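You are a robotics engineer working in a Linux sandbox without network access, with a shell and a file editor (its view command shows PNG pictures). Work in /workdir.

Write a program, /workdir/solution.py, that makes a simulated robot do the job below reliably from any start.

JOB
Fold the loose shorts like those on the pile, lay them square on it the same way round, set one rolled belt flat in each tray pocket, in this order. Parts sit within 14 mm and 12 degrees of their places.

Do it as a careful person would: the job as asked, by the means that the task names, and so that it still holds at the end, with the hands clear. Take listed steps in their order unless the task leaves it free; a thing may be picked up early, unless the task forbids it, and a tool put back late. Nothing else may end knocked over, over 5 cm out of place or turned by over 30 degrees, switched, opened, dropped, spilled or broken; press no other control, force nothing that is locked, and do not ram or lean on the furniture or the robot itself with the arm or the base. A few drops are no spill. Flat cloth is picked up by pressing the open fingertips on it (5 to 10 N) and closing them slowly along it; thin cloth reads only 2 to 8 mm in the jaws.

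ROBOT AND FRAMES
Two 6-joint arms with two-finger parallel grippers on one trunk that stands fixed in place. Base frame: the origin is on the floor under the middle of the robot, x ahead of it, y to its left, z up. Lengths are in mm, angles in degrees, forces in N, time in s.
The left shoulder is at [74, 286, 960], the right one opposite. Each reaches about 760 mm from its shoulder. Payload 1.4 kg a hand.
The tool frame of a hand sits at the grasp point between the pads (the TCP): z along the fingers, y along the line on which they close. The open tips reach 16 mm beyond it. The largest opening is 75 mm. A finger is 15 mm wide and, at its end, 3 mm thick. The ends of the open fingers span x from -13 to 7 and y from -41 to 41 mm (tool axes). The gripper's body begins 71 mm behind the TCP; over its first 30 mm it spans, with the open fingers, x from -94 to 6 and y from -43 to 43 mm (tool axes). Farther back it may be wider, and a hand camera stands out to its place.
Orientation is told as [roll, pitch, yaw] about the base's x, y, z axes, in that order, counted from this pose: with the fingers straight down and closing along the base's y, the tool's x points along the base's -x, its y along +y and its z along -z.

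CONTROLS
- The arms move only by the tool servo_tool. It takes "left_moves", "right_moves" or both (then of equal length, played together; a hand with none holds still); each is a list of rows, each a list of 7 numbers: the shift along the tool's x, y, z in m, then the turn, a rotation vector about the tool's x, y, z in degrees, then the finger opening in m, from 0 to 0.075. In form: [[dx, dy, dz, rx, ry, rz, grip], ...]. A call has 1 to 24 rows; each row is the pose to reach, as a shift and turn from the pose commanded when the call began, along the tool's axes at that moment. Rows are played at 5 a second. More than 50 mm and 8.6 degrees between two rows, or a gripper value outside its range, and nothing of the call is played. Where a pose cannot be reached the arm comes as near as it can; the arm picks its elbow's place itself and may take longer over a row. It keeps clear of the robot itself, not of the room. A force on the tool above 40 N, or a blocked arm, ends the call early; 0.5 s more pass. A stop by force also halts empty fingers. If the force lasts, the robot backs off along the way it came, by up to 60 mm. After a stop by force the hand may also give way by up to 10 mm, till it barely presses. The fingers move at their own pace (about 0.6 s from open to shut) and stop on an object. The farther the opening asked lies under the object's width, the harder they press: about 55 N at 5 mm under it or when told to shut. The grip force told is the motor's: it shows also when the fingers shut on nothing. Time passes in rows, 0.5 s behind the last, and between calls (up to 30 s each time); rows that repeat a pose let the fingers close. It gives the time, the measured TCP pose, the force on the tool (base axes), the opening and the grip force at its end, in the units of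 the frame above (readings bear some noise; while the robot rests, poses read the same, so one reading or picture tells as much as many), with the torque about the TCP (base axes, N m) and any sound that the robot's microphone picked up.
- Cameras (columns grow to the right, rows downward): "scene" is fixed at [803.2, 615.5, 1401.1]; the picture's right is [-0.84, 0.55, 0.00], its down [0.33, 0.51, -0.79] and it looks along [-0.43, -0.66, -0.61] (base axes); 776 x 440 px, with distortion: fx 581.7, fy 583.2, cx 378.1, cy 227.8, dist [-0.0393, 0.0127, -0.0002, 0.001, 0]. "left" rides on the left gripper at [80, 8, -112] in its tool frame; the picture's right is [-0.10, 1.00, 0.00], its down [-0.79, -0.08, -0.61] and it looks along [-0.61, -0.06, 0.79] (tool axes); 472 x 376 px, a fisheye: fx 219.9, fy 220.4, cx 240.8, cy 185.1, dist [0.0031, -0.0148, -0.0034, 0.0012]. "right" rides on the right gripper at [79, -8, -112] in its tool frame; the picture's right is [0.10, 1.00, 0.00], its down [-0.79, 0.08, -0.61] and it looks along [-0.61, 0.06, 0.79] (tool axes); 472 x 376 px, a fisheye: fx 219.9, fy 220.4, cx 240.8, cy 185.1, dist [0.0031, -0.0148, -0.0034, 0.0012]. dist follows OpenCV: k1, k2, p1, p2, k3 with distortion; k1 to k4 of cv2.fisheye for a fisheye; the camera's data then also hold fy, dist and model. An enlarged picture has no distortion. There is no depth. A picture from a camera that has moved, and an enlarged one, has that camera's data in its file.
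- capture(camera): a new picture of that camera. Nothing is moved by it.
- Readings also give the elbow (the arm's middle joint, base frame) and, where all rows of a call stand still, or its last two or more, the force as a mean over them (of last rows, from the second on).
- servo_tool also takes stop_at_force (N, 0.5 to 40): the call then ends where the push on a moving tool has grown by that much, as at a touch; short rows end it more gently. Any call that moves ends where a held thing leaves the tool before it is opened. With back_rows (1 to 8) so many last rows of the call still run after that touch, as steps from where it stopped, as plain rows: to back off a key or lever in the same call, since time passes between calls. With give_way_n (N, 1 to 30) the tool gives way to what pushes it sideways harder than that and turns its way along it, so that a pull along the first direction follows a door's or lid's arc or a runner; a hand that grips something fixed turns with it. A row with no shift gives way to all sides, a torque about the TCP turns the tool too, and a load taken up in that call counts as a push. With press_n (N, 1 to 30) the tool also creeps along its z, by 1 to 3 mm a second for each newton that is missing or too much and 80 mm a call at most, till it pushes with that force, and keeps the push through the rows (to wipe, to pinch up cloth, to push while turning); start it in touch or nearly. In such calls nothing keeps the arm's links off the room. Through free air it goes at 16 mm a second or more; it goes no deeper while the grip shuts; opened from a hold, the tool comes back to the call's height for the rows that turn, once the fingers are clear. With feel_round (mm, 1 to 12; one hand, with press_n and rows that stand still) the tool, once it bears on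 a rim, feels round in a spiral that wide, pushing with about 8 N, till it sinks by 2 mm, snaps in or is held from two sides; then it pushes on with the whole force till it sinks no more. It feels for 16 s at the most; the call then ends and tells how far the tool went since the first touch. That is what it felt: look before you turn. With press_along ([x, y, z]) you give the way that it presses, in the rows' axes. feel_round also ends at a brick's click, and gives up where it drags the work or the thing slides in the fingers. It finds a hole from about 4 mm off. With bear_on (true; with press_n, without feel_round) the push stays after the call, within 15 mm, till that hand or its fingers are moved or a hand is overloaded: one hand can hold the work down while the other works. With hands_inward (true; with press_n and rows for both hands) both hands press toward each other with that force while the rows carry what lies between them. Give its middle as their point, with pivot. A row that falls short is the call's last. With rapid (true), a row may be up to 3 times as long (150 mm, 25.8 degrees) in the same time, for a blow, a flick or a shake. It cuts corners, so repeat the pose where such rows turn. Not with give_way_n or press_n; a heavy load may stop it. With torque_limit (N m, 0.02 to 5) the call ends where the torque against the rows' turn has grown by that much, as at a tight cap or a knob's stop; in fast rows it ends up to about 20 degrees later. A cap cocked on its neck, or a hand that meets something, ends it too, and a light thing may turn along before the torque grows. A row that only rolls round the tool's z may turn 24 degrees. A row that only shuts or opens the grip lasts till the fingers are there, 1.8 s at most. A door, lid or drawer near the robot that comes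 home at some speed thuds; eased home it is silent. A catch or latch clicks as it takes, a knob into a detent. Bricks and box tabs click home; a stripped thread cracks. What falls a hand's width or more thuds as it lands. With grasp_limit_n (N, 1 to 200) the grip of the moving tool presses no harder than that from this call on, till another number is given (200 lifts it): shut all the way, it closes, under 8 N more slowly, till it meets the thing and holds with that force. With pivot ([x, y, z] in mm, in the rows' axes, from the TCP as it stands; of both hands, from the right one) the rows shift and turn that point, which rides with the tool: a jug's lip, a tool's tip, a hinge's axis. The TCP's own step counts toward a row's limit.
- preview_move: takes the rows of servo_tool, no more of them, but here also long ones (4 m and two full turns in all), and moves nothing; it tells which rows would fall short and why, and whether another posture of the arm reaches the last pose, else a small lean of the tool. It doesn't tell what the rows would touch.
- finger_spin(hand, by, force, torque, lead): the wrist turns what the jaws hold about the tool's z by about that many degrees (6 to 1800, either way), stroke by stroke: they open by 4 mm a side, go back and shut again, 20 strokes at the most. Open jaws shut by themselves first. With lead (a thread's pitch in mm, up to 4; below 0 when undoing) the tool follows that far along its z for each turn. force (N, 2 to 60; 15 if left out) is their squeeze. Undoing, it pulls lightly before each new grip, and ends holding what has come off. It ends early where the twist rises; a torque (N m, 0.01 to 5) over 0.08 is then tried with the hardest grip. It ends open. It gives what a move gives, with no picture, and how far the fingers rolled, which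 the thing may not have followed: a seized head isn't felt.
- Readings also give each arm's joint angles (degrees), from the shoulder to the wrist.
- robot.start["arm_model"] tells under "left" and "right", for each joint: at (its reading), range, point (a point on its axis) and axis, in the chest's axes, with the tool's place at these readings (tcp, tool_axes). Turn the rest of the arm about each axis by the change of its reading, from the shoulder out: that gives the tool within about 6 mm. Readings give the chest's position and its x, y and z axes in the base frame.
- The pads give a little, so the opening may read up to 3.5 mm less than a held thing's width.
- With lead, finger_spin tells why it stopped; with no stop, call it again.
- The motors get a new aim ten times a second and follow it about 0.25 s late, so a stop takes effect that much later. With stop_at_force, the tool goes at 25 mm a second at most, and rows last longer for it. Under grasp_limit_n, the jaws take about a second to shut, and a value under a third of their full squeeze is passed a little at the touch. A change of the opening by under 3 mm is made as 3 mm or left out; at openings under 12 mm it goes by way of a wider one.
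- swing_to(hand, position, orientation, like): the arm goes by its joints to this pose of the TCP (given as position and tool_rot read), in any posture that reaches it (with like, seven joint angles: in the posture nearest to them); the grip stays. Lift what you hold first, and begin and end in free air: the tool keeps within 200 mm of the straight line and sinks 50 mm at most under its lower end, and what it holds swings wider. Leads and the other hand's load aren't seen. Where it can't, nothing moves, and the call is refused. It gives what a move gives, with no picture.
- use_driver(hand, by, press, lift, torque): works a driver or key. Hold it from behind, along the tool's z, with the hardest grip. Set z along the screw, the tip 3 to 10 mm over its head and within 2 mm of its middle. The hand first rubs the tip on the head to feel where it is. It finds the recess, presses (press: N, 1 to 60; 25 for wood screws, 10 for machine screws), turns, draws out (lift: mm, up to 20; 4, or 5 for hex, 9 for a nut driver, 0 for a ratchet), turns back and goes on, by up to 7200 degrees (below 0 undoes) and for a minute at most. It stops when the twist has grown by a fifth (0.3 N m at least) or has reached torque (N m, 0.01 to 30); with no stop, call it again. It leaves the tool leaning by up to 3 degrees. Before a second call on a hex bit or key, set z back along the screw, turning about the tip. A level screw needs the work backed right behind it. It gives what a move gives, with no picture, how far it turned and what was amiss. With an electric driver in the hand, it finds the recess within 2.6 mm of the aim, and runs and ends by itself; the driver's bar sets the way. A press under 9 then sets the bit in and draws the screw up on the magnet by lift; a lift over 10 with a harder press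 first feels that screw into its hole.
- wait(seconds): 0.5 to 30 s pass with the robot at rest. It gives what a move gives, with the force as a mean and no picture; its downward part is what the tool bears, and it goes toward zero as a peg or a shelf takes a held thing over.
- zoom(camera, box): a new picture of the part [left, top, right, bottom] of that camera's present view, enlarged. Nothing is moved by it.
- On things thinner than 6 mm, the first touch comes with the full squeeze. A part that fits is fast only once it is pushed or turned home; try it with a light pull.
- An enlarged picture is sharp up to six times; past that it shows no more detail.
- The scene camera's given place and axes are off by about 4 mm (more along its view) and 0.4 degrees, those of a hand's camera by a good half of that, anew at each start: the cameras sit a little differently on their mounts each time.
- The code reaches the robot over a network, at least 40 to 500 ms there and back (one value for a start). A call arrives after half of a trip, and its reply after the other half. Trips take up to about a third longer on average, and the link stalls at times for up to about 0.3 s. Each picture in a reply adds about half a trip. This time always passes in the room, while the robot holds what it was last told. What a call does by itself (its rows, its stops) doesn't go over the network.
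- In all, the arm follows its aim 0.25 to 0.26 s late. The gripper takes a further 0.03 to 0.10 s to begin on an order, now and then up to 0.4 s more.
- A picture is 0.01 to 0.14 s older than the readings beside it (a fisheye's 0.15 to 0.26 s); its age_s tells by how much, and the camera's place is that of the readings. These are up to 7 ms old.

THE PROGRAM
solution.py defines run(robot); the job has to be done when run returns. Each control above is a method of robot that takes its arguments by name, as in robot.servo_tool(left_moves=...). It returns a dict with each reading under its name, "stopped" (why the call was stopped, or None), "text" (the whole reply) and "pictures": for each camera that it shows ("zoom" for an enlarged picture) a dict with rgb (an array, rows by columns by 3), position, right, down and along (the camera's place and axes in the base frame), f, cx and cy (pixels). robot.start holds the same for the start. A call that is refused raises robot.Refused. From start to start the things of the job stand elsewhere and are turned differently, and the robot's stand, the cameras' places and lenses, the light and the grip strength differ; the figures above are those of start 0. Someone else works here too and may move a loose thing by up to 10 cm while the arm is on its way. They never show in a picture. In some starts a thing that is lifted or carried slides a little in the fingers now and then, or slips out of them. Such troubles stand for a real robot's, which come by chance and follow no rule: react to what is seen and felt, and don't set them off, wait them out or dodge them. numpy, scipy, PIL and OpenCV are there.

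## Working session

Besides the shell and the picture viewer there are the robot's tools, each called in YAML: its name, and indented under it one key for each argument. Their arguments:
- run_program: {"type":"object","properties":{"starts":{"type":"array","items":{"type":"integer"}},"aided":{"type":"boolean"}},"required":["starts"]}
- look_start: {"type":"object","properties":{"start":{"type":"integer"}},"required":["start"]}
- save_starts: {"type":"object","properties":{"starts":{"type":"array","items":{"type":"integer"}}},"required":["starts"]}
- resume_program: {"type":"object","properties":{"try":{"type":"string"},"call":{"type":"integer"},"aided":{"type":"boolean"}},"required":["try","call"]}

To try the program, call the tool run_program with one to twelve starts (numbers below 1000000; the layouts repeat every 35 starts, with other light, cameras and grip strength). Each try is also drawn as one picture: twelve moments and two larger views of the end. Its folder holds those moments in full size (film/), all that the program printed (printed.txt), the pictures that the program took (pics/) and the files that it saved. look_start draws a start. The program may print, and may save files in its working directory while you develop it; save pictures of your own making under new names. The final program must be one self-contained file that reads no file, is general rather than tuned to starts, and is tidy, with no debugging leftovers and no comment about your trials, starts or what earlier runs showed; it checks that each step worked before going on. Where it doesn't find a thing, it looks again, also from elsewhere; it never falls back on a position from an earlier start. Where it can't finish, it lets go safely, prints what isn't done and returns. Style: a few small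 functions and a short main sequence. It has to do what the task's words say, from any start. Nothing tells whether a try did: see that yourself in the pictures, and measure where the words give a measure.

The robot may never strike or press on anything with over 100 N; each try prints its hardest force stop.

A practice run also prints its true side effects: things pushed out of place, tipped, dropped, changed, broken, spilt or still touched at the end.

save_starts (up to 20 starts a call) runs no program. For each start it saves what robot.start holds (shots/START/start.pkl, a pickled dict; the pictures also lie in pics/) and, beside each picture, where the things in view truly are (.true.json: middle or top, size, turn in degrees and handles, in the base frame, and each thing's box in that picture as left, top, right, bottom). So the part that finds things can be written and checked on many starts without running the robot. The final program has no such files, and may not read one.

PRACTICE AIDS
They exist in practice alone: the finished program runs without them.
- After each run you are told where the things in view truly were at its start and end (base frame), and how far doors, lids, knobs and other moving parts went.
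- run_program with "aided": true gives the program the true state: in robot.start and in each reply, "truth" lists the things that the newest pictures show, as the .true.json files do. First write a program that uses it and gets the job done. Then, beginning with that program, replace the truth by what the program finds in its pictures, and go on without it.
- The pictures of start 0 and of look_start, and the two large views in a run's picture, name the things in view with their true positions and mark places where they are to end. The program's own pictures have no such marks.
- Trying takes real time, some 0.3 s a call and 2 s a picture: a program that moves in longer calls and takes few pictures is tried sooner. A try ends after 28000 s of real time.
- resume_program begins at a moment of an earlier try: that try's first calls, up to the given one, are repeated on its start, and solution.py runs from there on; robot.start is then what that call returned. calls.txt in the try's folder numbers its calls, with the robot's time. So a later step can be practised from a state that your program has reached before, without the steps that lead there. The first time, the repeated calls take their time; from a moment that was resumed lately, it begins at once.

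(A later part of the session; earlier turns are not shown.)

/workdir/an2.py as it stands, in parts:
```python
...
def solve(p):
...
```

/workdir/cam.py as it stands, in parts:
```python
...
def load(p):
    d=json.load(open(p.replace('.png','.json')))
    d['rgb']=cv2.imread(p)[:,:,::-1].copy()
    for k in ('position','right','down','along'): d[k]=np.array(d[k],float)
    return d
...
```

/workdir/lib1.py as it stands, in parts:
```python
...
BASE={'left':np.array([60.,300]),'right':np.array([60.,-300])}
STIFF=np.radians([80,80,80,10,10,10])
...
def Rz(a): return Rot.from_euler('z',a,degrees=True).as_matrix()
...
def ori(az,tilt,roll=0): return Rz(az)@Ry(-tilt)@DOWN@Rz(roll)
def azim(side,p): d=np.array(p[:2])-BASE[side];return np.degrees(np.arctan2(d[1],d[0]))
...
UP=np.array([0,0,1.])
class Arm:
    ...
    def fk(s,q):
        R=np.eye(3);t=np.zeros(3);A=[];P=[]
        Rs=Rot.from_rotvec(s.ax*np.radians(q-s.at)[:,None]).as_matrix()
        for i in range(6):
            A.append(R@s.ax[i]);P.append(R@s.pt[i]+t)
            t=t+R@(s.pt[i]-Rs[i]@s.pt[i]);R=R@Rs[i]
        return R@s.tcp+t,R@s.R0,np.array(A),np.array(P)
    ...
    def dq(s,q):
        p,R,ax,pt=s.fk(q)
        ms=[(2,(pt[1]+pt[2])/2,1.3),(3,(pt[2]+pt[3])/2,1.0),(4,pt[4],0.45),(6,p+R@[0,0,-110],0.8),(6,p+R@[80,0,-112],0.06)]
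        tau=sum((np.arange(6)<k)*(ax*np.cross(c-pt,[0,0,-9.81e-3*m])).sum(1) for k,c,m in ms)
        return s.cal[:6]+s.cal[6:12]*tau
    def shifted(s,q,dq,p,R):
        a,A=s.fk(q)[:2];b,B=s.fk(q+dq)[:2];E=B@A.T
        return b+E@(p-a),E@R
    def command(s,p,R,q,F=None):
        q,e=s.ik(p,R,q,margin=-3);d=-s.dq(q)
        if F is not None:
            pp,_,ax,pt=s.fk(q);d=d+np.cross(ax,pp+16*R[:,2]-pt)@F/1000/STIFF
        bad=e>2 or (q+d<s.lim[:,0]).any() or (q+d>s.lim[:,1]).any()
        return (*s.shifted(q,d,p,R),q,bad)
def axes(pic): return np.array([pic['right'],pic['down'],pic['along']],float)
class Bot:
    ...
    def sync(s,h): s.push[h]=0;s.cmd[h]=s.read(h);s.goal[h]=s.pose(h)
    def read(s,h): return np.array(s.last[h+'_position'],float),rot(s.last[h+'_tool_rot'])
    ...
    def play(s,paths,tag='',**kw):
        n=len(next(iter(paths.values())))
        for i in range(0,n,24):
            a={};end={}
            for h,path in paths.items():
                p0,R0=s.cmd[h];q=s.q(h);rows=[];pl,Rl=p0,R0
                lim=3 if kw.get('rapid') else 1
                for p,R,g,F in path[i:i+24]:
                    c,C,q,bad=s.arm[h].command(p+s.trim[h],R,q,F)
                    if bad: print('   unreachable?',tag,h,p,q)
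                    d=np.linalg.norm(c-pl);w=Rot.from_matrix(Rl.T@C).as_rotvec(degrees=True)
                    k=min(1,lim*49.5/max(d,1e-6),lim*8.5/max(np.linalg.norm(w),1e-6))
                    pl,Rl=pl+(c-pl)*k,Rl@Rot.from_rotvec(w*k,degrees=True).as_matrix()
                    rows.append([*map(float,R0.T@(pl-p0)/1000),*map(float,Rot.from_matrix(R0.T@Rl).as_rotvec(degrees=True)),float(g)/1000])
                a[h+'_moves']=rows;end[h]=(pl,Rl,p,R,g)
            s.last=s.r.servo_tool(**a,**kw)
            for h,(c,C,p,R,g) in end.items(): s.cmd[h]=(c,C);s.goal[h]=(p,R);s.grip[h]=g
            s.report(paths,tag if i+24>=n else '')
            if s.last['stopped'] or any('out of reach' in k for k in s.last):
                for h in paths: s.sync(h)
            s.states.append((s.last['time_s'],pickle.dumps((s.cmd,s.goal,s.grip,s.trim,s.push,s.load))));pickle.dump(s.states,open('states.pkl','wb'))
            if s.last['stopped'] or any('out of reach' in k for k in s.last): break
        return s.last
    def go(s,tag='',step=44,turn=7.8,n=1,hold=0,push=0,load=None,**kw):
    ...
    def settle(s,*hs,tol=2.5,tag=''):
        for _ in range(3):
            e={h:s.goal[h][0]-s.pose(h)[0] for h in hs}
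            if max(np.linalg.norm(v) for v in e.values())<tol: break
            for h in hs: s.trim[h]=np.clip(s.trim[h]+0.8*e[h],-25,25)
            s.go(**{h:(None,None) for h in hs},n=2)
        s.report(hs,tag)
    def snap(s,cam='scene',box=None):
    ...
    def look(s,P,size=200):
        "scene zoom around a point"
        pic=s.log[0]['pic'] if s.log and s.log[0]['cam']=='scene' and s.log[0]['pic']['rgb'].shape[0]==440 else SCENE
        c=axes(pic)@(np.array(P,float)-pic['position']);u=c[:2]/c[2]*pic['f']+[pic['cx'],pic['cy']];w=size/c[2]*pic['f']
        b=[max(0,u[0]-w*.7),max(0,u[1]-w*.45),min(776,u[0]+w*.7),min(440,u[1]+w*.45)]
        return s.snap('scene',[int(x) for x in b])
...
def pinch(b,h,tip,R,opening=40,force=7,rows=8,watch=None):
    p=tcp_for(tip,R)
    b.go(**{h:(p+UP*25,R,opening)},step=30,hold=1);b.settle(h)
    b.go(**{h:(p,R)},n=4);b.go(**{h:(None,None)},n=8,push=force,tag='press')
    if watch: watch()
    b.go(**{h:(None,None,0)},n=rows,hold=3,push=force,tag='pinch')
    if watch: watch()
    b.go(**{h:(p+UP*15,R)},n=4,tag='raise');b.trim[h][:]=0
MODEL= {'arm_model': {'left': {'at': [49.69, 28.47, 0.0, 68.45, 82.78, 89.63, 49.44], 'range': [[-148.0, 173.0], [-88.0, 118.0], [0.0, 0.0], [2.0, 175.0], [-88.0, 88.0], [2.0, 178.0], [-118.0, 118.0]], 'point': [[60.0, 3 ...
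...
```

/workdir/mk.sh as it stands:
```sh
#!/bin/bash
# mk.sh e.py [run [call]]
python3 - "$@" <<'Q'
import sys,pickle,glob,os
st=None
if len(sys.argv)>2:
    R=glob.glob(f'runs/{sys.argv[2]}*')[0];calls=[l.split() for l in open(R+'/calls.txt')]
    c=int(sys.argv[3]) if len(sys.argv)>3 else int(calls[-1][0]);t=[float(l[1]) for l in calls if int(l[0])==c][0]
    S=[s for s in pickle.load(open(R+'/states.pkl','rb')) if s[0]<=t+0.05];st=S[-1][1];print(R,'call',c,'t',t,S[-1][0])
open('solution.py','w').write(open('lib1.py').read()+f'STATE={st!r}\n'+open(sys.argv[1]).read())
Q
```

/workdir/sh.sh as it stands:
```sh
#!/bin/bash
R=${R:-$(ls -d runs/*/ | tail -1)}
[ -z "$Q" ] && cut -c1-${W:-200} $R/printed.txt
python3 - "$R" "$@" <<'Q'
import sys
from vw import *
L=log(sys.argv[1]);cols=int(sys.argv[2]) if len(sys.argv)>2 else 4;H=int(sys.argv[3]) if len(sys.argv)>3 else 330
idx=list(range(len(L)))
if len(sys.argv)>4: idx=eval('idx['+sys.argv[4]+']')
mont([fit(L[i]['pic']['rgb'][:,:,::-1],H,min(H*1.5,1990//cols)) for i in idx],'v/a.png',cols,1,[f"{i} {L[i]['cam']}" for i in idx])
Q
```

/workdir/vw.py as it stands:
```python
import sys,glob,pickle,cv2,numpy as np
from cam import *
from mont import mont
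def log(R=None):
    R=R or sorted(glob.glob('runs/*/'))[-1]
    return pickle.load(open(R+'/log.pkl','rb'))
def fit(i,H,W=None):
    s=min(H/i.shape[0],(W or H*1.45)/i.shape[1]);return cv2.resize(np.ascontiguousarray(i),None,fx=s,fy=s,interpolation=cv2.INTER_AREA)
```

View /workdir/v/a.png

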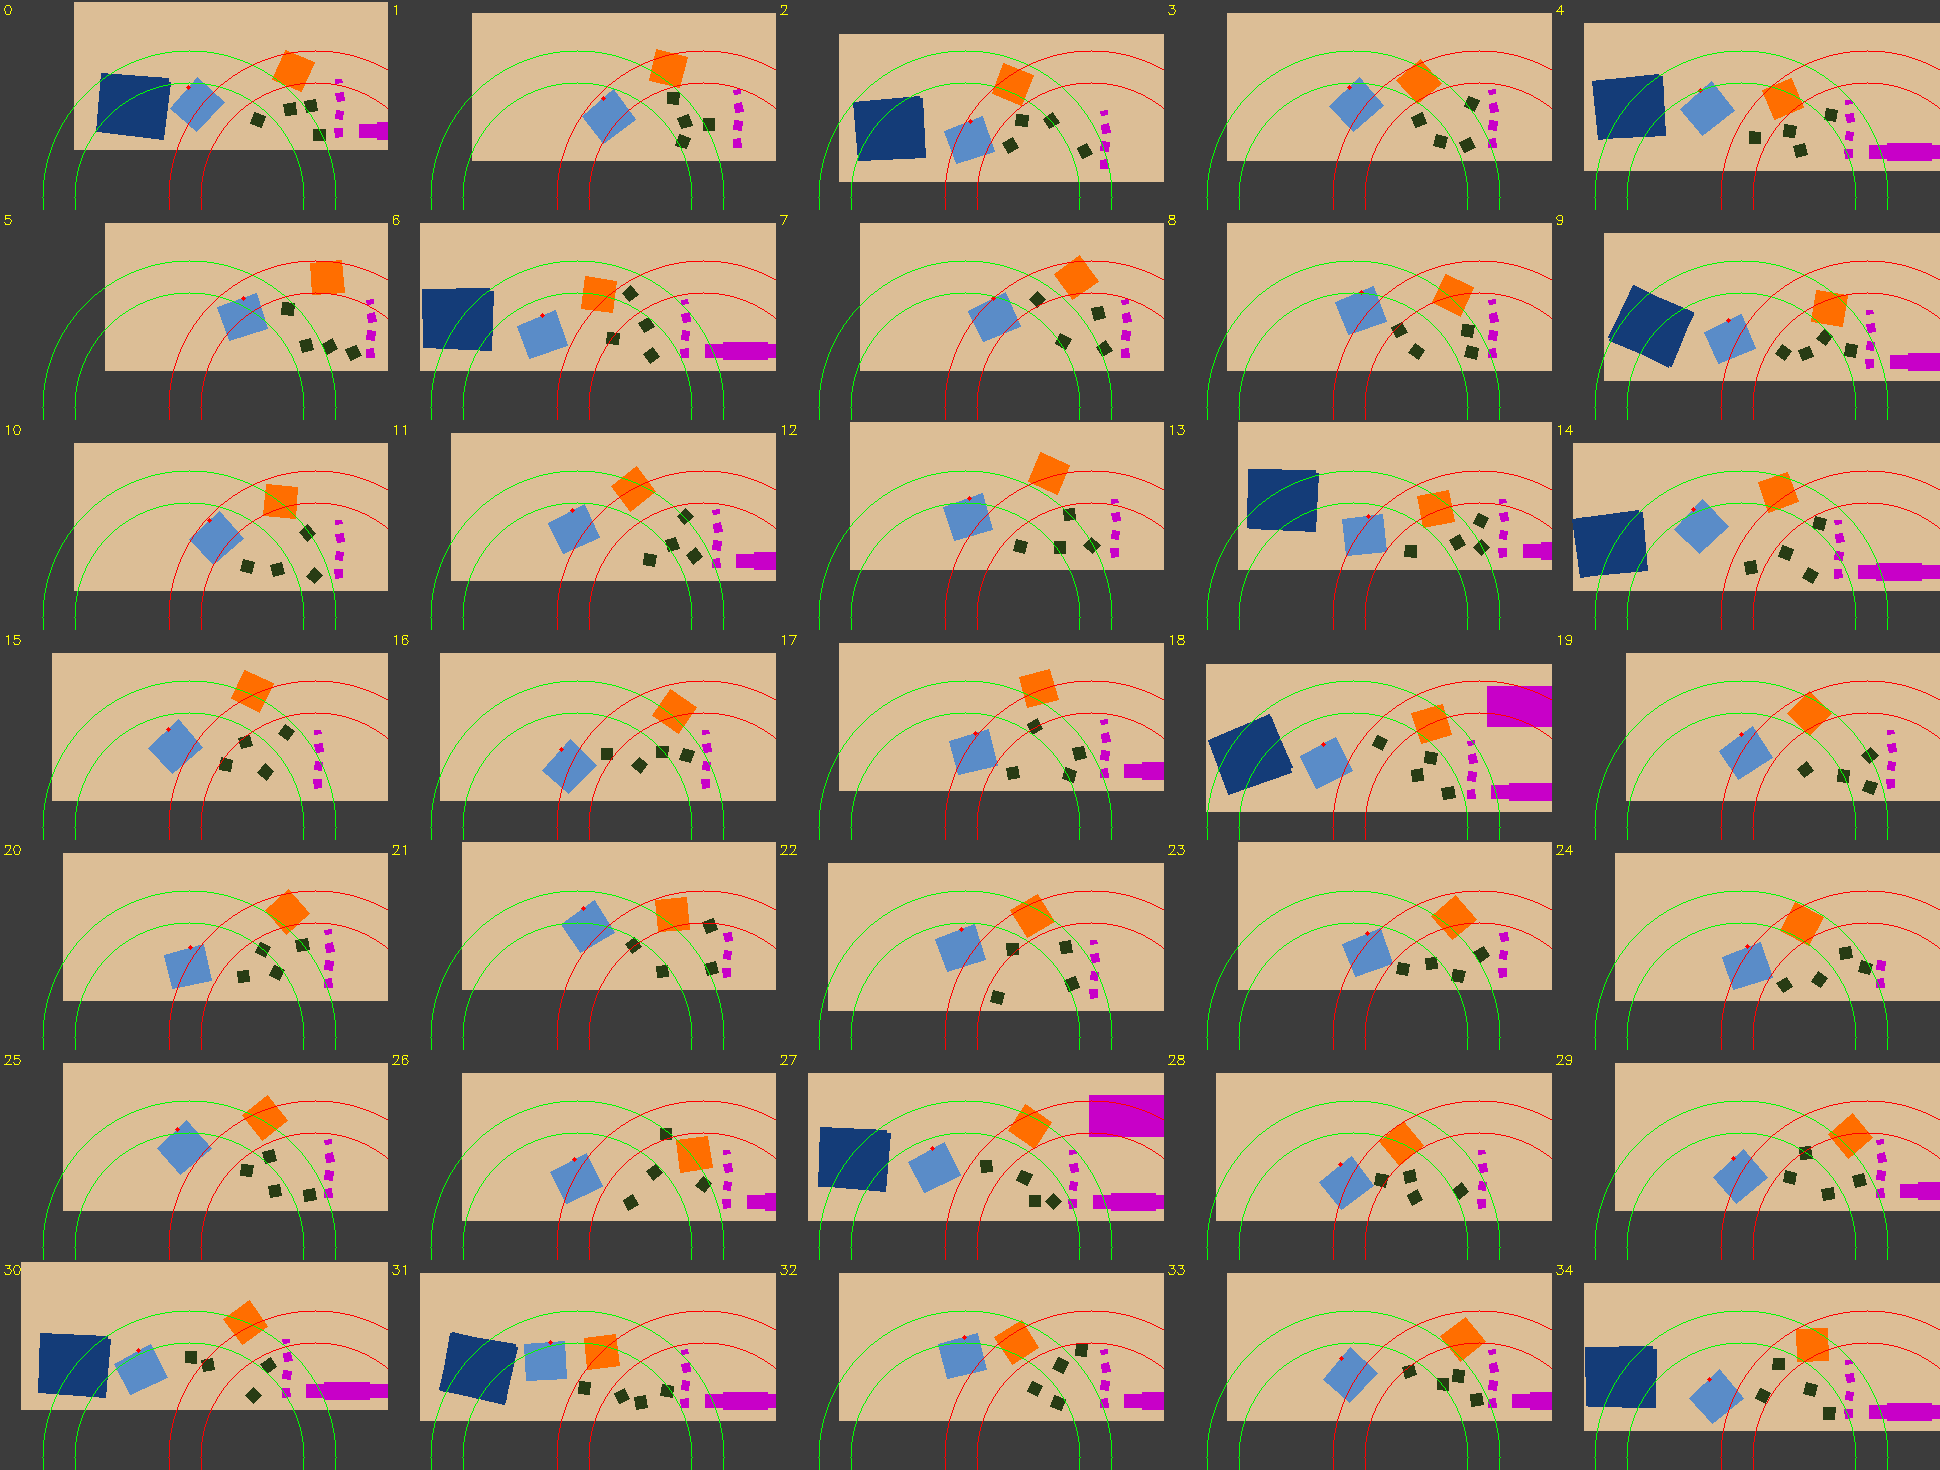

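```bash
cd /workdir; cat > e10.py <<'E'
def carry(b,h,P,Q,tilt=30):
    R=ori(azim(h,P),tilt);R2=ori(azim(h,Q),tilt+8)
    p=np.array([*P,760.])-16*R[:,2];q=np.array([*Q,766.])-16*R2[:,2]
    b.go(**{h:[(p+UP*90,R,75),(p+UP*30,R)]},hold=1);b.settle(h);b.go(**{h:(p,R)},n=2,hold=1)
    b.go(**{h:(None,None,0)},n=1,hold=2,tag='belt')
    b.go(**{h:[(p+UP*80,R),(q+UP*80,R2),(q+UP*25,R2)]},hold=1);b.settle(h);b.go(**{h:(q,R2)},n=3,hold=1)
    b.go(**{h:(None,None,66)},hold=1);b.go(**{h:(q+UP*80,R2)},tag='set');b.trim[h][:]=0
def run(robot):
    b=Bot(robot)
    for h in BASE:b.sync(h)
    T=np.array([680,-356,0.])
    carry(b,'right',(530,-169),(T+Rz(-85)@[-36,-36,0])[:2],20)
    carry(b,'right',(359,-256),(T+Rz(-85)@[36,-36,0])[:2],15)
    b.go(right=([380,-150,960],ori(20,10)),left=([480,200,1000],ori(-25,20)),hold=1)
    b.look([450,-50,740],550);b.snap('right');b.snap('left')
    print([t for t in b.log[0]['truth'] if 'belt' in t['name']])
E
./mk.sh e10.py 020
```

```text
runs/020_start5 call 40 t 65.5 65.2
```

resume_program:
  try: "020_start5"
  call: 40
  aided: true

```text
start 5: the program ran to its end; ended at 113 s after 24 calls; force stops 0; side effects: none; picture: runs/021_start5/film.png
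truly, at the start (base frame, mm): blue work shorts middle [489.0, 44.0, 773.0], its own corners (two of the hem, then the upper outer ends) [[443.0, 60.0, 741.0], [441.0, -54.0, 741.0], [548.0, -76.0, 747.0], [583.0, 44.0, 742.0]], the middle of its top edge [511.0, -30.0, 741.0], 18% lying open; orange tray middle [680.0, -356.0, 751.0], turned -85.0 degrees; rolled belt middle [352.0, -369.0, 758.0], turned -151.0 degrees; rolled belt middle [323.0, -481.0, 758.0], turned -66.0 degrees; rolled belt middle [530.0, -169.0, 758.0], turned -95.0 degrees; rolled belt middle [359.0, -256.0, 758.0], turned -165.0 degrees; clip body middle [320.0, -560.0, 759.0], turned -86.0 degrees; clip body middle [405.0, -564.0, 759.0], turned -97.0 degrees; clip body middle [490.0, -568.0, 759.0], turned -81.0 degrees; lot tag middle [565.0, -560.0, 759.0], turned -82.0 degrees
truly, at the end (base frame, mm): blue work shorts middle [533.0, -117.0, 751.0], its own corners (two of the hem, then the upper outer ends) [[295.0, 94.0, 742.0], [574.0, -369.0, 771.0], [740.0, -272.0, 773.0], [709.0, 75.0, 750.0]], the middle of its top edge [714.0, -109.0, 742.0], 72% lying open; orange tray middle [680.0, -356.0, 751.0], turned -85.0 degrees; rolled belt middle [352.0, -369.0, 758.0], turned -151.0 degrees; rolled belt middle [323.0, -481.0, 758.0], turned -66.0 degrees; rolled belt middle [643.0, -327.0, 762.0], turned -106.0 degrees; rolled belt middle [643.0, -400.0, 770.0], turned 168.0 degrees; folded work shorts middle [532.0, 429.0, 764.0], turned -93.0 degrees; folded work shorts middle [523.0, 420.0, 748.0], turned -95.0 degrees
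belt t=77.4 r p=[ 523.2 -171.4  775.3] e=[-1.5 -0.9  0.2] re=[ 0.4 -0.1 -0.2] F=[1.8, 0.5, 1.2] w=54.1 q=[15 49 81 29 91  1]
set t=88.4 r p=[ 643.  -324.1  856.6] e=[ 9.6 -1.1 -3.5] re=[0.6 1.6 0.1] F=[-1.1, 0.3, 0.0] w=66.0 q=[-2 70 24 60 90  1]
belt t=101.5 r p=[ 356.1 -257.5  775.8] e=[ 1.2 -0.9  0.3] re=[ 0.3 -0.  -0.3] F=[0.6, 0.2, 1.2] w=56.7 q=[  8  21 129  14  91   1]
   unreachable?  right [ 641.1 -394.   860.7] [-8.9 77.6  8.8 69.7 90.1  0.3]
   unreachable?  right [ 641.1 -394.   833.2] [-8.9 82.9  4.  69.4 90.1  0.3]
   unreachable?  right [ 641.1 -394.   805.7] [-8.9 84.3  7.2 64.7 90.1  0.3]
   unreachable?  right [ 641.1 -394.   805.7] [-8.9 84.3  7.2 64.7 90.1  0.3]
   !! None ["right hand out of reach, approached as far as the arm can: row 10 (row 10: the arm can't take that pose from this posture; short by 25.0 mm and 2.0 de"]
   !! None ["right hand out of reach, approached as far as the arm can: row 10 (row 10: the arm can't take that pose from this posture; short by 25.0 mm and 2.0 de"]
   unreachable?  right [ 641.1 -394.   780.7] [-8.9 83.8 13.7 58.7 90.1  0.3]
   unreachable?  right [ 641.1 -394.   780.7] [-8.9 83.8 13.7 58.7 90.1  0.3]
   !! None ["right hand out of reach, approached as far as the arm can: row 3 (row 3: the arm can't take that pose from this posture; short by 26.0 mm and 1.0 degr"]
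   unreachable? set right [ 638.6 -390.6  833.8] [-8.6 73.6 22.7 59.8 90.1  0.5]
   unreachable? set right [ 641.1 -394.   860.7] [-8.9 70.2 24.  61.9 90.1  0.3]
set t=108.5 r p=[ 646.9 -387.9  817.2] e=[  5.8   6.1 -43.6] re=[-0.4 -3.  -0.1] F=[-4.2, 0.4, 1.4] w=66.6 q=[-8 77 17 59 91  2]
   !! None ['right hand out of reach, approached as far as the arm can: row 1 (row 1: the arm is stretched; short by 26.0 mm and 0.0 degrees)']
   T [[295, 94, 742], [574, -369, 771], [740, -272, 773], [709, 75, 750]] neck [714.0, -109.0, 742.0] open 0.72 top 817.0
[{'name': 'rolled belt', 'centre': [352.0, -369.0, 758.0], 'size': [54.0, 55.0, 36.0], 'yaw': -151.0, 'tilt': 0, 'foot_top_z': [740.0, 776.0]}, {'name': 'rolled belt', 'centre': [323.0, -481.0, 758.0], 'size': [54.0, 55.0, 36.0], 'yaw': -66.0, 'tilt': 0, 'foot_top_z': [740.0, 776.0]}, {'name': 'rolled belt', 'centre': [643.0, -327.0, 762.0], 'size': [54.0, 55.0, 36.0], 'yaw': -106.0, 'tilt': 0, 'foot_top_z': [744.0, 780.0]}, {'name': 'rolled belt', 'centre': [643.0, -400.0, 770.0], 'size': [54.0, 55.0, 36.0], 'yaw': 168.0, 'tilt': 20, 'foot_top_z': [741.0, 799.0]}]
```

```bash
cd /workdir; Q=1 ./sh.sh 4 400
```

```text
(no output)
```

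View /workdir/v/a.png

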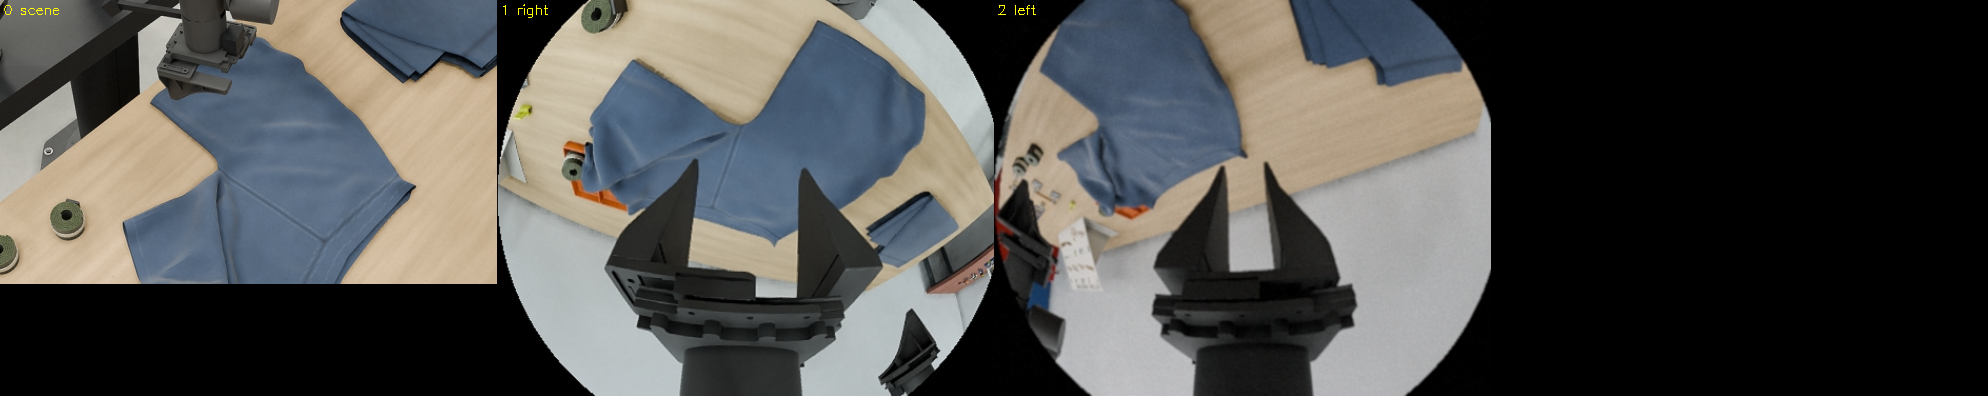

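```bash
cd /workdir; cat >> lib1.py <<'E'
def lean(h,p,least=10): return max(least,np.interp(np.hypot(*(np.array(p[:2])-BASE[h])),[430,490,550,610,670,720],[0,10,25,40,55,70]))
def carry(b,h,P,Q,z=740):
    R=ori(azim(h,P),lean(h,P));R2=ori(azim(h,Q),lean(h,P))
    p=np.array([*P,758.])-16*R[:,2];q=np.array([*Q,z+20.])-16*R2[:,2]
    b.go(**{h:[(p+UP*90,R,75),(p+UP*30,R)]},hold=1);b.go(**{h:(p,R)},n=2,hold=1)
    b.go(**{h:(None,None,0)},n=1,hold=2)
    b.go(**{h:[(p+UP*60,R),(q+UP*60,R2),(q+UP*15,R2),(q,R2)]},hold=1)
    b.go(**{h:[(None,None,70),(None,None),(q+UP*80,R2)]});b.trim[h][:]=0
E
cat > e11.py <<'E'
def run(robot):
    b=Bot(robot)
    carry(b,'right',(530,-169),(520,-450));carry(b,'right',(359,-256),(430,-450))
    A=np.array([588,50,741.]);R=ori(-15,32,0)
    b.go(left=[([480,100,960],ori(-25,25,0),40),(A+[-20,5,130],R)],right=[([300,-330,1000],ori(30,25),75),([260,-300,1150],ori(40,70))],hold=1)
    pinch(b,'left',A,R,36)
    b.go(left=(A+[0,0,110],ori(-15,40)),step=25,load=1)
    b.go(left=[([520,90,1100],ori(-35,70)),([470,60,1420],ori(-62,105))],load=3.5,hold=12,tag='hang')
    b.look([470,30,1150],450)
    M=b.N;B=b.T[2];A=b.T[3];d=A-B;az=np.degrees(np.arctan2(d[1],d[0]));print('az',az)
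    R=ori(az,85)
    b.go(right=(M-R[:,2]*150,R),hold=2,tag='pre');b.snap('right');b.snap('right',[140,0,340,260])
E
./mk.sh e11.py
```

```text
(no output)
```

run_program:
  starts: [5]
  aided: true

```text
start 5: the program ran to its end; ended at 52 s after 24 calls; force stops 0; side effects: work shorts is still touched; picture: runs/022_start5/film.png
truly, at the start (base frame, mm): blue work shorts middle [489.0, 44.0, 773.0], its own corners (two of the hem, then the upper outer ends) [[443.0, 60.0, 741.0], [441.0, -54.0, 741.0], [548.0, -76.0, 747.0], [583.0, 44.0, 742.0]], the middle of its top edge [511.0, -30.0, 741.0], 18% lying open; orange tray middle [680.0, -356.0, 751.0], turned -85.0 degrees; rolled belt middle [352.0, -369.0, 758.0], turned -151.0 degrees; rolled belt middle [323.0, -481.0, 758.0], turned -66.0 degrees; rolled belt middle [530.0, -169.0, 758.0], turned -95.0 degrees; rolled belt middle [359.0, -256.0, 758.0], turned -165.0 degrees; clip body middle [320.0, -560.0, 759.0], turned -86.0 degrees; clip body middle [405.0, -564.0, 759.0], turned -97.0 degrees; clip body middle [490.0, -568.0, 759.0], turned -81.0 degrees; lot tag middle [565.0, -560.0, 759.0], turned -82.0 degrees
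truly, at the end (base frame, mm): blue work shorts middle [464.0, 55.0, 1105.0], its own corners (two of the hem, then the upper outer ends) [[542.0, 17.0, 978.0], [393.0, 33.0, 774.0], [394.0, -17.0, 1093.0], [466.0, 48.0, 1430.0]], the middle of its top edge [449.0, -17.0, 1245.0], 12% lying open; orange tray middle [680.0, -356.0, 751.0], turned -85.0 degrees; rolled belt middle [352.0, -369.0, 758.0], turned -151.0 degrees; rolled belt middle [323.0, -481.0, 758.0], turned -66.0 degrees; rolled belt middle [519.0, -452.0, 758.0], turned -128.0 degrees; rolled belt middle [428.0, -453.0, 758.0], turned 165.0 degrees
   unreachable?  right [ 260. -300. 1150.] [-44.7 -28.6 101.8  91.   20.7 -74.9]
   unreachable?  right [ 260. -300. 1150.] [-44.7 -28.6 101.8  91.   20.7 -74.9]
   !! None ['right hand out of reach, approached as far as the arm can: row 13 (row 13: joint 4 at its end (1 is at the shoulder); short by 10.0 mm and 3.0 degrees']
press t=33.6 l p=[576.9  53.4 748.2] e=[-2.9  1.2 -8. ] re=[-0.2  0.7  0. ] F=[-1.7, 0.6, 6.9] w=34.3 q=[27 61 66 18 96  9]
pinch t=37.7 l p=[576.2  53.6 748.6] e=[-3.6  1.5 -7.5] re=[-0.1  0.9  0. ] F=[-2.3, 0.3, 6.3] w=2.6 q=[27 61 66 19 96  9]
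raise t=39.3 l p=[576.7  54.5 760.4] e=[ -3.1   2.3 -10.8] re=[ 0.1  0.5 -0. ] F=[-1.0, 0.6, -2.0] w=2.6 q=[26 59 66 20 96  9]
hang t=47.9 l p=[ 462.7   64.9 1430.5] e=[-7.3  4.9 10.5] re=[-1.  -2.6  1.2] F=[-1.7, 0.9, -6.1] w=2.6 q=[15 11 47  4 46 14]
   T [[543, 14, 979], [396, 36, 773], [393, -11, 1092], [466, 48, 1430]] neck [447.0, -15.0, 1245.0] open 0.11 top 1444.0
az 38.94580810588516
pre t=50.9 r p=[ 330.8 -109.9 1252. ] e=[-0.  -1.  -6.1] re=[0.  0.8 0.3] F=[-1.0, -1.1, -1.3] w=72.8 q=[ 31 -29 101  25  83   1]
   T [[532, 4, 978], [386, 49, 774], [383, -8, 1094], [466, 48, 1430]] neck [439.0, -16.0, 1246.0] open 0.12 top 1444.0
   T [[538, 8, 979], [388, 41, 774], [388, -15, 1094], [466, 48, 1430]] neck [444.0, -17.0, 1246.0] open 0.11 top 1444.0
```

```bash
cd /workdir; Q=1 ./sh.sh 4 400
```

```text
(no output)
```

View /workdir/v/a.png

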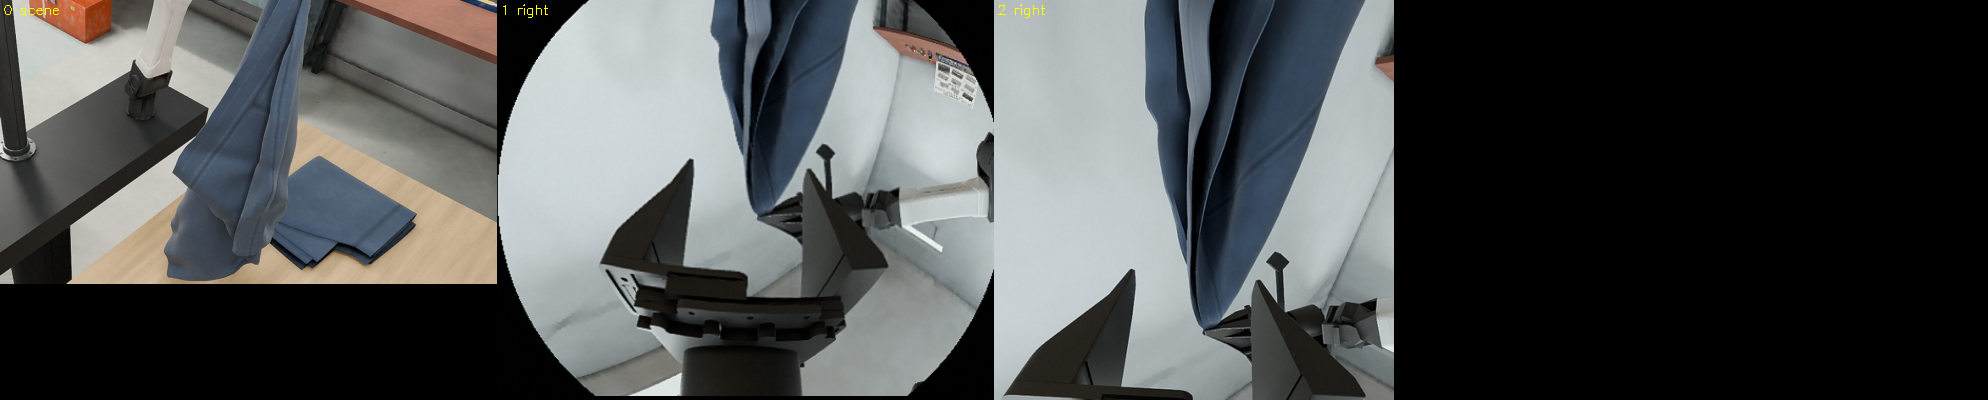

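```bash
cd /workdir; cat > e12.py <<'E'
def run(robot):
    b=Bot(robot)
    R=ori(45,68);M=np.array([443,-16,1246.])-R[:,1]*-8
    b.go(right=[(M-R[:,2]*60,R),(M+R[:,2]*6,R)],step=25,hold=1,tag='in');b.snap('right');b.look(M,150)
    b.go(right=(None,None,0),n=4,hold=2,tag='shut');b.look(M,150)
    b.go(left=([450,90,1330],ori(-62,95)),right=([430,-20,1280],ori(55,75,45)),load=1.8,step=25)
    b.go(left=(None,None,40),n=1,hold=1)
    b.load['left']=0;b.load['right']=3.5
    b.go(left=[([400,200,1330],None),([330,230,1050],ori(-100,85),75)],right=[([420,-40,1280],ori(65,80,90)),([380,-40,1280],ori(75,80,90))],hold=10,tag='M')
    b.look([380,0,1080],400);b.snap('left');b.snap('right')
E
./mk.sh e12.py 022
```

```text
runs/022_start5 call 24 t 51.8 50.9
```

resume_program:
  try: "022_start5"
  call: 24
  aided: true

```text
start 5: the program ran to its end; ended at 67 s after 11 calls; force stops 0; side effects: work shorts is still touched; picture: runs/023_start5/film.png
truly, at the start (base frame, mm): blue work shorts middle [489.0, 44.0, 773.0], its own corners (two of the hem, then the upper outer ends) [[443.0, 60.0, 741.0], [441.0, -54.0, 741.0], [548.0, -76.0, 747.0], [583.0, 44.0, 742.0]], the middle of its top edge [511.0, -30.0, 741.0], 18% lying open; orange tray middle [680.0, -356.0, 751.0], turned -85.0 degrees; rolled belt middle [352.0, -369.0, 758.0], turned -151.0 degrees; rolled belt middle [323.0, -481.0, 758.0], turned -66.0 degrees; rolled belt middle [530.0, -169.0, 758.0], turned -95.0 degrees; rolled belt middle [359.0, -256.0, 758.0], turned -165.0 degrees; clip body middle [320.0, -560.0, 759.0], turned -86.0 degrees; clip body middle [405.0, -564.0, 759.0], turned -97.0 degrees; clip body middle [490.0, -568.0, 759.0], turned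 -81.0 degrees; lot tag middle [565.0, -560.0, 759.0], turned -82.0 degrees
truly, at the end (base frame, mm): blue work shorts middle [409.0, -14.0, 983.0], its own corners (two of the hem, then the upper outer ends) [[479.0, -59.0, 745.0], [448.0, -49.0, 744.0], [344.0, 33.0, 1117.0], [395.0, 36.0, 1144.0]], the middle of its top edge [400.0, -30.0, 1288.0], 13% lying open; orange tray middle [680.0, -356.0, 751.0], turned -85.0 degrees; rolled belt middle [352.0, -369.0, 758.0], turned -151.0 degrees; rolled belt middle [323.0, -481.0, 758.0], turned -66.0 degrees; rolled belt middle [519.0, -452.0, 758.0], turned -128.0 degrees; rolled belt middle [428.0, -453.0, 758.0], turned 165.0 degrees
540, 13, 978], [390, 40, 774], [393, -19, 1093], [466, 48, 1431]] neck [448.0, -18.0, 1246.0] open 0.12 top 1444.0
   T [[539, 13, 978], [391, 36, 774], [391, -15, 1093], [466, 48, 1431]] neck [446.0, -17.0, 1246.0] open 0.12 top 1444.0
shut t=58.4 r p=[ 439.7   -9.1 1247.3] e=[-1.5 -2.7  3.5] re=[ 0.4  0.2 -0. ] F=[0.8, -0.1, 2.0] w=1.8 q=[34 14 49 50 81 -1]
   T [[536, 18, 978], [399, 32, 774], [384, 10, 1091], [466, 48, 1431]] neck [439.0, -3.0, 1243.0] open 0.11 top 1444.0
   unreachable? M left [ 370.   212.9 1210. ] [-15.4 -11.9 104.8   8.   -1.  -11.7]
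   unreachable? M left [ 360.   217.1 1170. ] [-16.6 -11.6 117.1 -19.6  -1.    3.2]
   unreachable? M left [ 350.   221.4 1130. ] [-17.9  -8.8 124.  -32.6  -1.    6.4]
   unreachable? M left [ 340.   225.7 1090. ] [-19.2  -4.6 129.2 -43.5  -1.    7.7]
   unreachable? M left [ 330.  230. 1050.] [-20.7   1.  133.  -53.8  -1.    8.4]
   unreachable? M left [ 330.  230. 1050.] [-20.7   1.  133.  -53.8  -1.    8.4]
   unreachable? M left [ 330.  230. 1050.] [-20.7   1.  133.  -53.8  -1.    8.4]
   unreachable? M left [ 330.  230. 1050.] [-20.7   1.  133.  -53.8  -1.    8.4]
   unreachable? M left [ 330.  230. 1050.] [-20.7   1.  133.  -53.8  -1.    8.4]
   unreachable? M left [ 330.  230. 1050.] [-20.7   1.  133.  -53.8  -1.    8.4]
   unreachable? M left [ 330.  230. 1050.] [-20.7   1.  133.  -53.8  -1.    8.4]
   unreachable? M left [ 330.  230. 1050.] [-20.7   1.  133.  -53.8  -1.    8.4]
   unreachable? M left [ 330.  230. 1050.] [-20.7   1.  133.  -53.8  -1.    8.4]
   unreachable? M left [ 330.  230. 1050.] [-20.7   1.  133.  -53.8  -1.    8.4]
   unreachable? M left [ 330.  230. 1050.] [-20.7   1.  133.  -53.8  -1.    8.4]
M t=65.6 l p=[ 374.8  206.9 1226.9] e=[ 44.8 -23.1 176.9] re=[-6.7 -1.3 25.1] F=[-3.3, -1.5, -2.6] w=54.6 q=[-13  -8 116 -80   2  57]
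M t=65.6 r p=[ 402.5  -37.8 1288.4] e=[22.5  2.2  8.4] re=[ 0.9 -1.1 -5.7] F=[1.7, 0.6, -2.3] w=1.8 q=[16  5 71 28 39 79]
   !! None ['left hand out of reach, approached as far as the arm can: row 9 (row 9: joint 4, 5 at its end (1 is at the shoulder); short by 22.0 mm and 3.0 degrees']
   T [[484, -55, 746], [451, -46, 745], [339, 26, 1116], [390, 34, 1145]] neck [400.0, -30.0, 1288.0] open 0.13 top 1289.0
   T [[482, -57, 746], [449, -47, 745], [342, 31, 1117], [392, 34, 1145]] neck [400.0, -30.0, 1288.0] open 0.13 top 1289.0
   T [[480, -59, 745], [449, -49, 744], [345, 33, 1117], [395, 35, 1144]] neck [400.0, -30.0, 1288.0] open 0.13 top 1289.0
```

```bash
cd /workdir; Q=1 ./sh.sh 3 400
```

```text
(no output)
```

View /workdir/v/a.png

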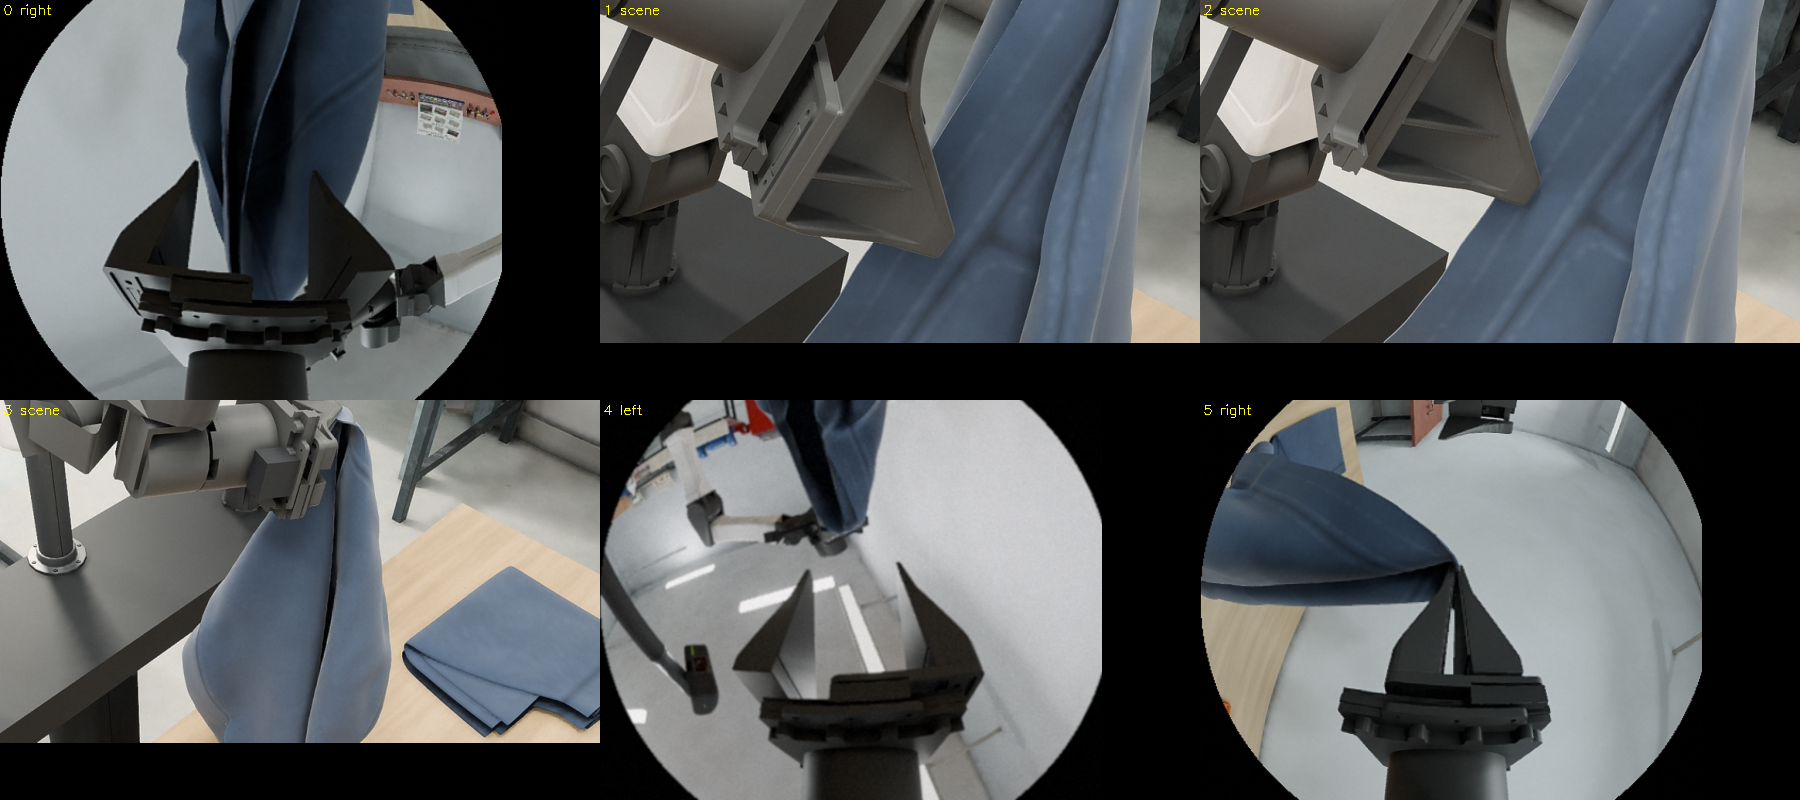

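```bash
cd /workdir; python3 - <<'E'
s=open('lib1.py').read()
i=s.index("    def command(s,p,R,q,F=None):");j=s.index("def axes(pic)")
s=s[:i]+'''    def near(s,p,R,q):
        "joints that reach p with the turn as near to R as the limits allow"
        d=s.dq(q);lo=s.lim[:,0]+d+[3,3,10,4,8,3];hi=s.lim[:,1]+d-[3,3,6,4,8,3];q=np.clip(q,lo,hi);w=25
        for _ in range(60):
            pp,RR,A,P=s.fk(q)
            e=np.r_[p-pp,w*Rot.from_matrix(R@RR.T).as_rotvec()];J=np.r_[np.cross(A,pp-P).T,w*A.T];free=np.ones(6,bool)
            for _ in range(3):
                K=J*free;dq=np.degrees(np.linalg.solve(K.T@K+20*np.eye(6),K.T@e))
                stuck=(q<=lo)&(dq<0)|(q>=hi)&(dq>0)
                if not stuck.any(): break
                free&=~stuck
            qn=np.clip(q+dq/max(1,np.abs(dq).max()/10),lo,hi);done=np.abs(qn-q).max()<0.05;q=qn
            if done: break
        pp,RR=s.fk(q)[:2]
        return q,pp,RR
    def command(s,p,R,q,F=None):
        q,pp,RR=s.near(p,R,q);d=-s.dq(q)
        if F is not None:
            _,_,ax,pt=s.fk(q);d=d+np.cross(ax,pp+16*RR[:,2]-pt)@F/1000/STIFF
        return (*s.shifted(q,d,pp,RR),q,np.linalg.norm(pp-p)>4)
'''+s[j:]
s=s.replace("                    if bad: print('   unreachable?',tag,h,p,q)\n","                    if bad and not told: print('   unreachable?',tag,h,p,q);told=1\n")
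s=s.replace("            a={};end={}\n","            a={};end={};told=0\n")
open('lib1.py','w').write(s)
E
cat > t1.py <<'E'
STATE=None
exec(open('lib1.py').read())
import time
for h,p,R in [('right',[240,-118,1225],ori(5,62,-90)),('right',[680,-165,765],ori(5,20,-90)),('left',[680,200,765],ori(-5,20)),('left',[330,230,1050],ori(-100,85)),('left',[470,60,1420],ori(-62,105)),('left',[800,300,765],ori(0,20))]:
    a=Arm(MODEL,h);t=time.time();q,pp,RR=a.near(np.array(p,float),R,a.at)
    z=RR[:,2];print(h,p,q,pp-p,'tilt',np.degrees(np.arccos(-z[2])).round(),'az',np.degrees(np.arctan2(z[1],z[0])).round(),round(time.time()-t,3))
E
python3 t1.py
cat > e13.py <<'E'
def run(robot):
    b=Bot(robot)
    B=np.array([390,-13,1093.]);R=ori(36,65);up=-R[:,0];B=B-R[:,1]*10
    b.go(right=[(B-R[:,2]*70+up*17,R)],step=30,hold=1);b.snap('right')
    b.go(right=[(B+R[:,2]*4+up*17,R)],step=20,hold=1,tag='in')
    b.snap('right');b.look(B,150)
    b.go(right=(None,None,0),n=4,hold=2,tag='shut')
    yc=20
    b.load['left']=1.8;b.load['right']=1.8
    def both(x,z,t): return ([x,yc+178,z],ori(-15,t)),([x,yc-178,z],ori(15,t,-75))
    P=[both(300,1260,75),both(200,1235,70),both(440,990,35),both(650,790,30),both(680,762,30)]
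    b.go(left=[([420,130,1380],ori(-35,95)),P[0][0],P[1][0]],right=[([380,-90,1200],ori(30,70,-45)),P[0][1],P[1][1]],step=30,tag='S2')
    b.go(left=[p[0] for p in P[2:]],right=[p[1] for p in P[2:]],step=35,load=0,hold=1,tag='laid')
    b.go(left=(None,None,25),right=(None,None,25),n=1,hold=1)
    b.go(left=[([690,yc+178,850],None),([450,330,1000],ori(-20,25))],right=[([690,yc-178,850],None),([420,-330,1000],ori(30,15,-30))],tag='away')
    b.look([450,yc,740],600);b.snap('left');b.snap('right')
E
./mk.sh e13.py 022
```

```text
right [240, -118, 1225] [ 82.7 -12.6  81.3  81.9 150.1 -31.5] [ 0.2 -0.  -0.1] tilt 64.0 az 8.0 0.003
right [680, -165, 765] [ 17.1  87.4  14.   52.8  93.6 -80.1] [-0.3 -0.1 -0. ] tilt 26.0 az 9.0 0.003
left [680, 200, 765] [ 9.3 84.  18.8 45.  91.4  3.9] [-2.1  0.3 -0. ] tilt 32.0 az -7.0 0.011
left [330, 230, 1050] [ -17.2   -2.2  109.3   86.5   16.4 -108.1] [ 0.3 -1.  -0.3] tilt 74.0 az -77.0 0.004
left [470, 60, 1420] [15.  16.4 42.1 10.1 45.1 15.5] [ 0. -0.  0.] tilt 105.0 az -62.0 0.003
left [800, 300, 765] [ 0.  91.5 20.1  6.9 90.   0. ] [-15.6  -0.    1.2] tilt 62.0 az 0.0 0.01
runs/022_start5 call 24 t 51.8 50.9
```

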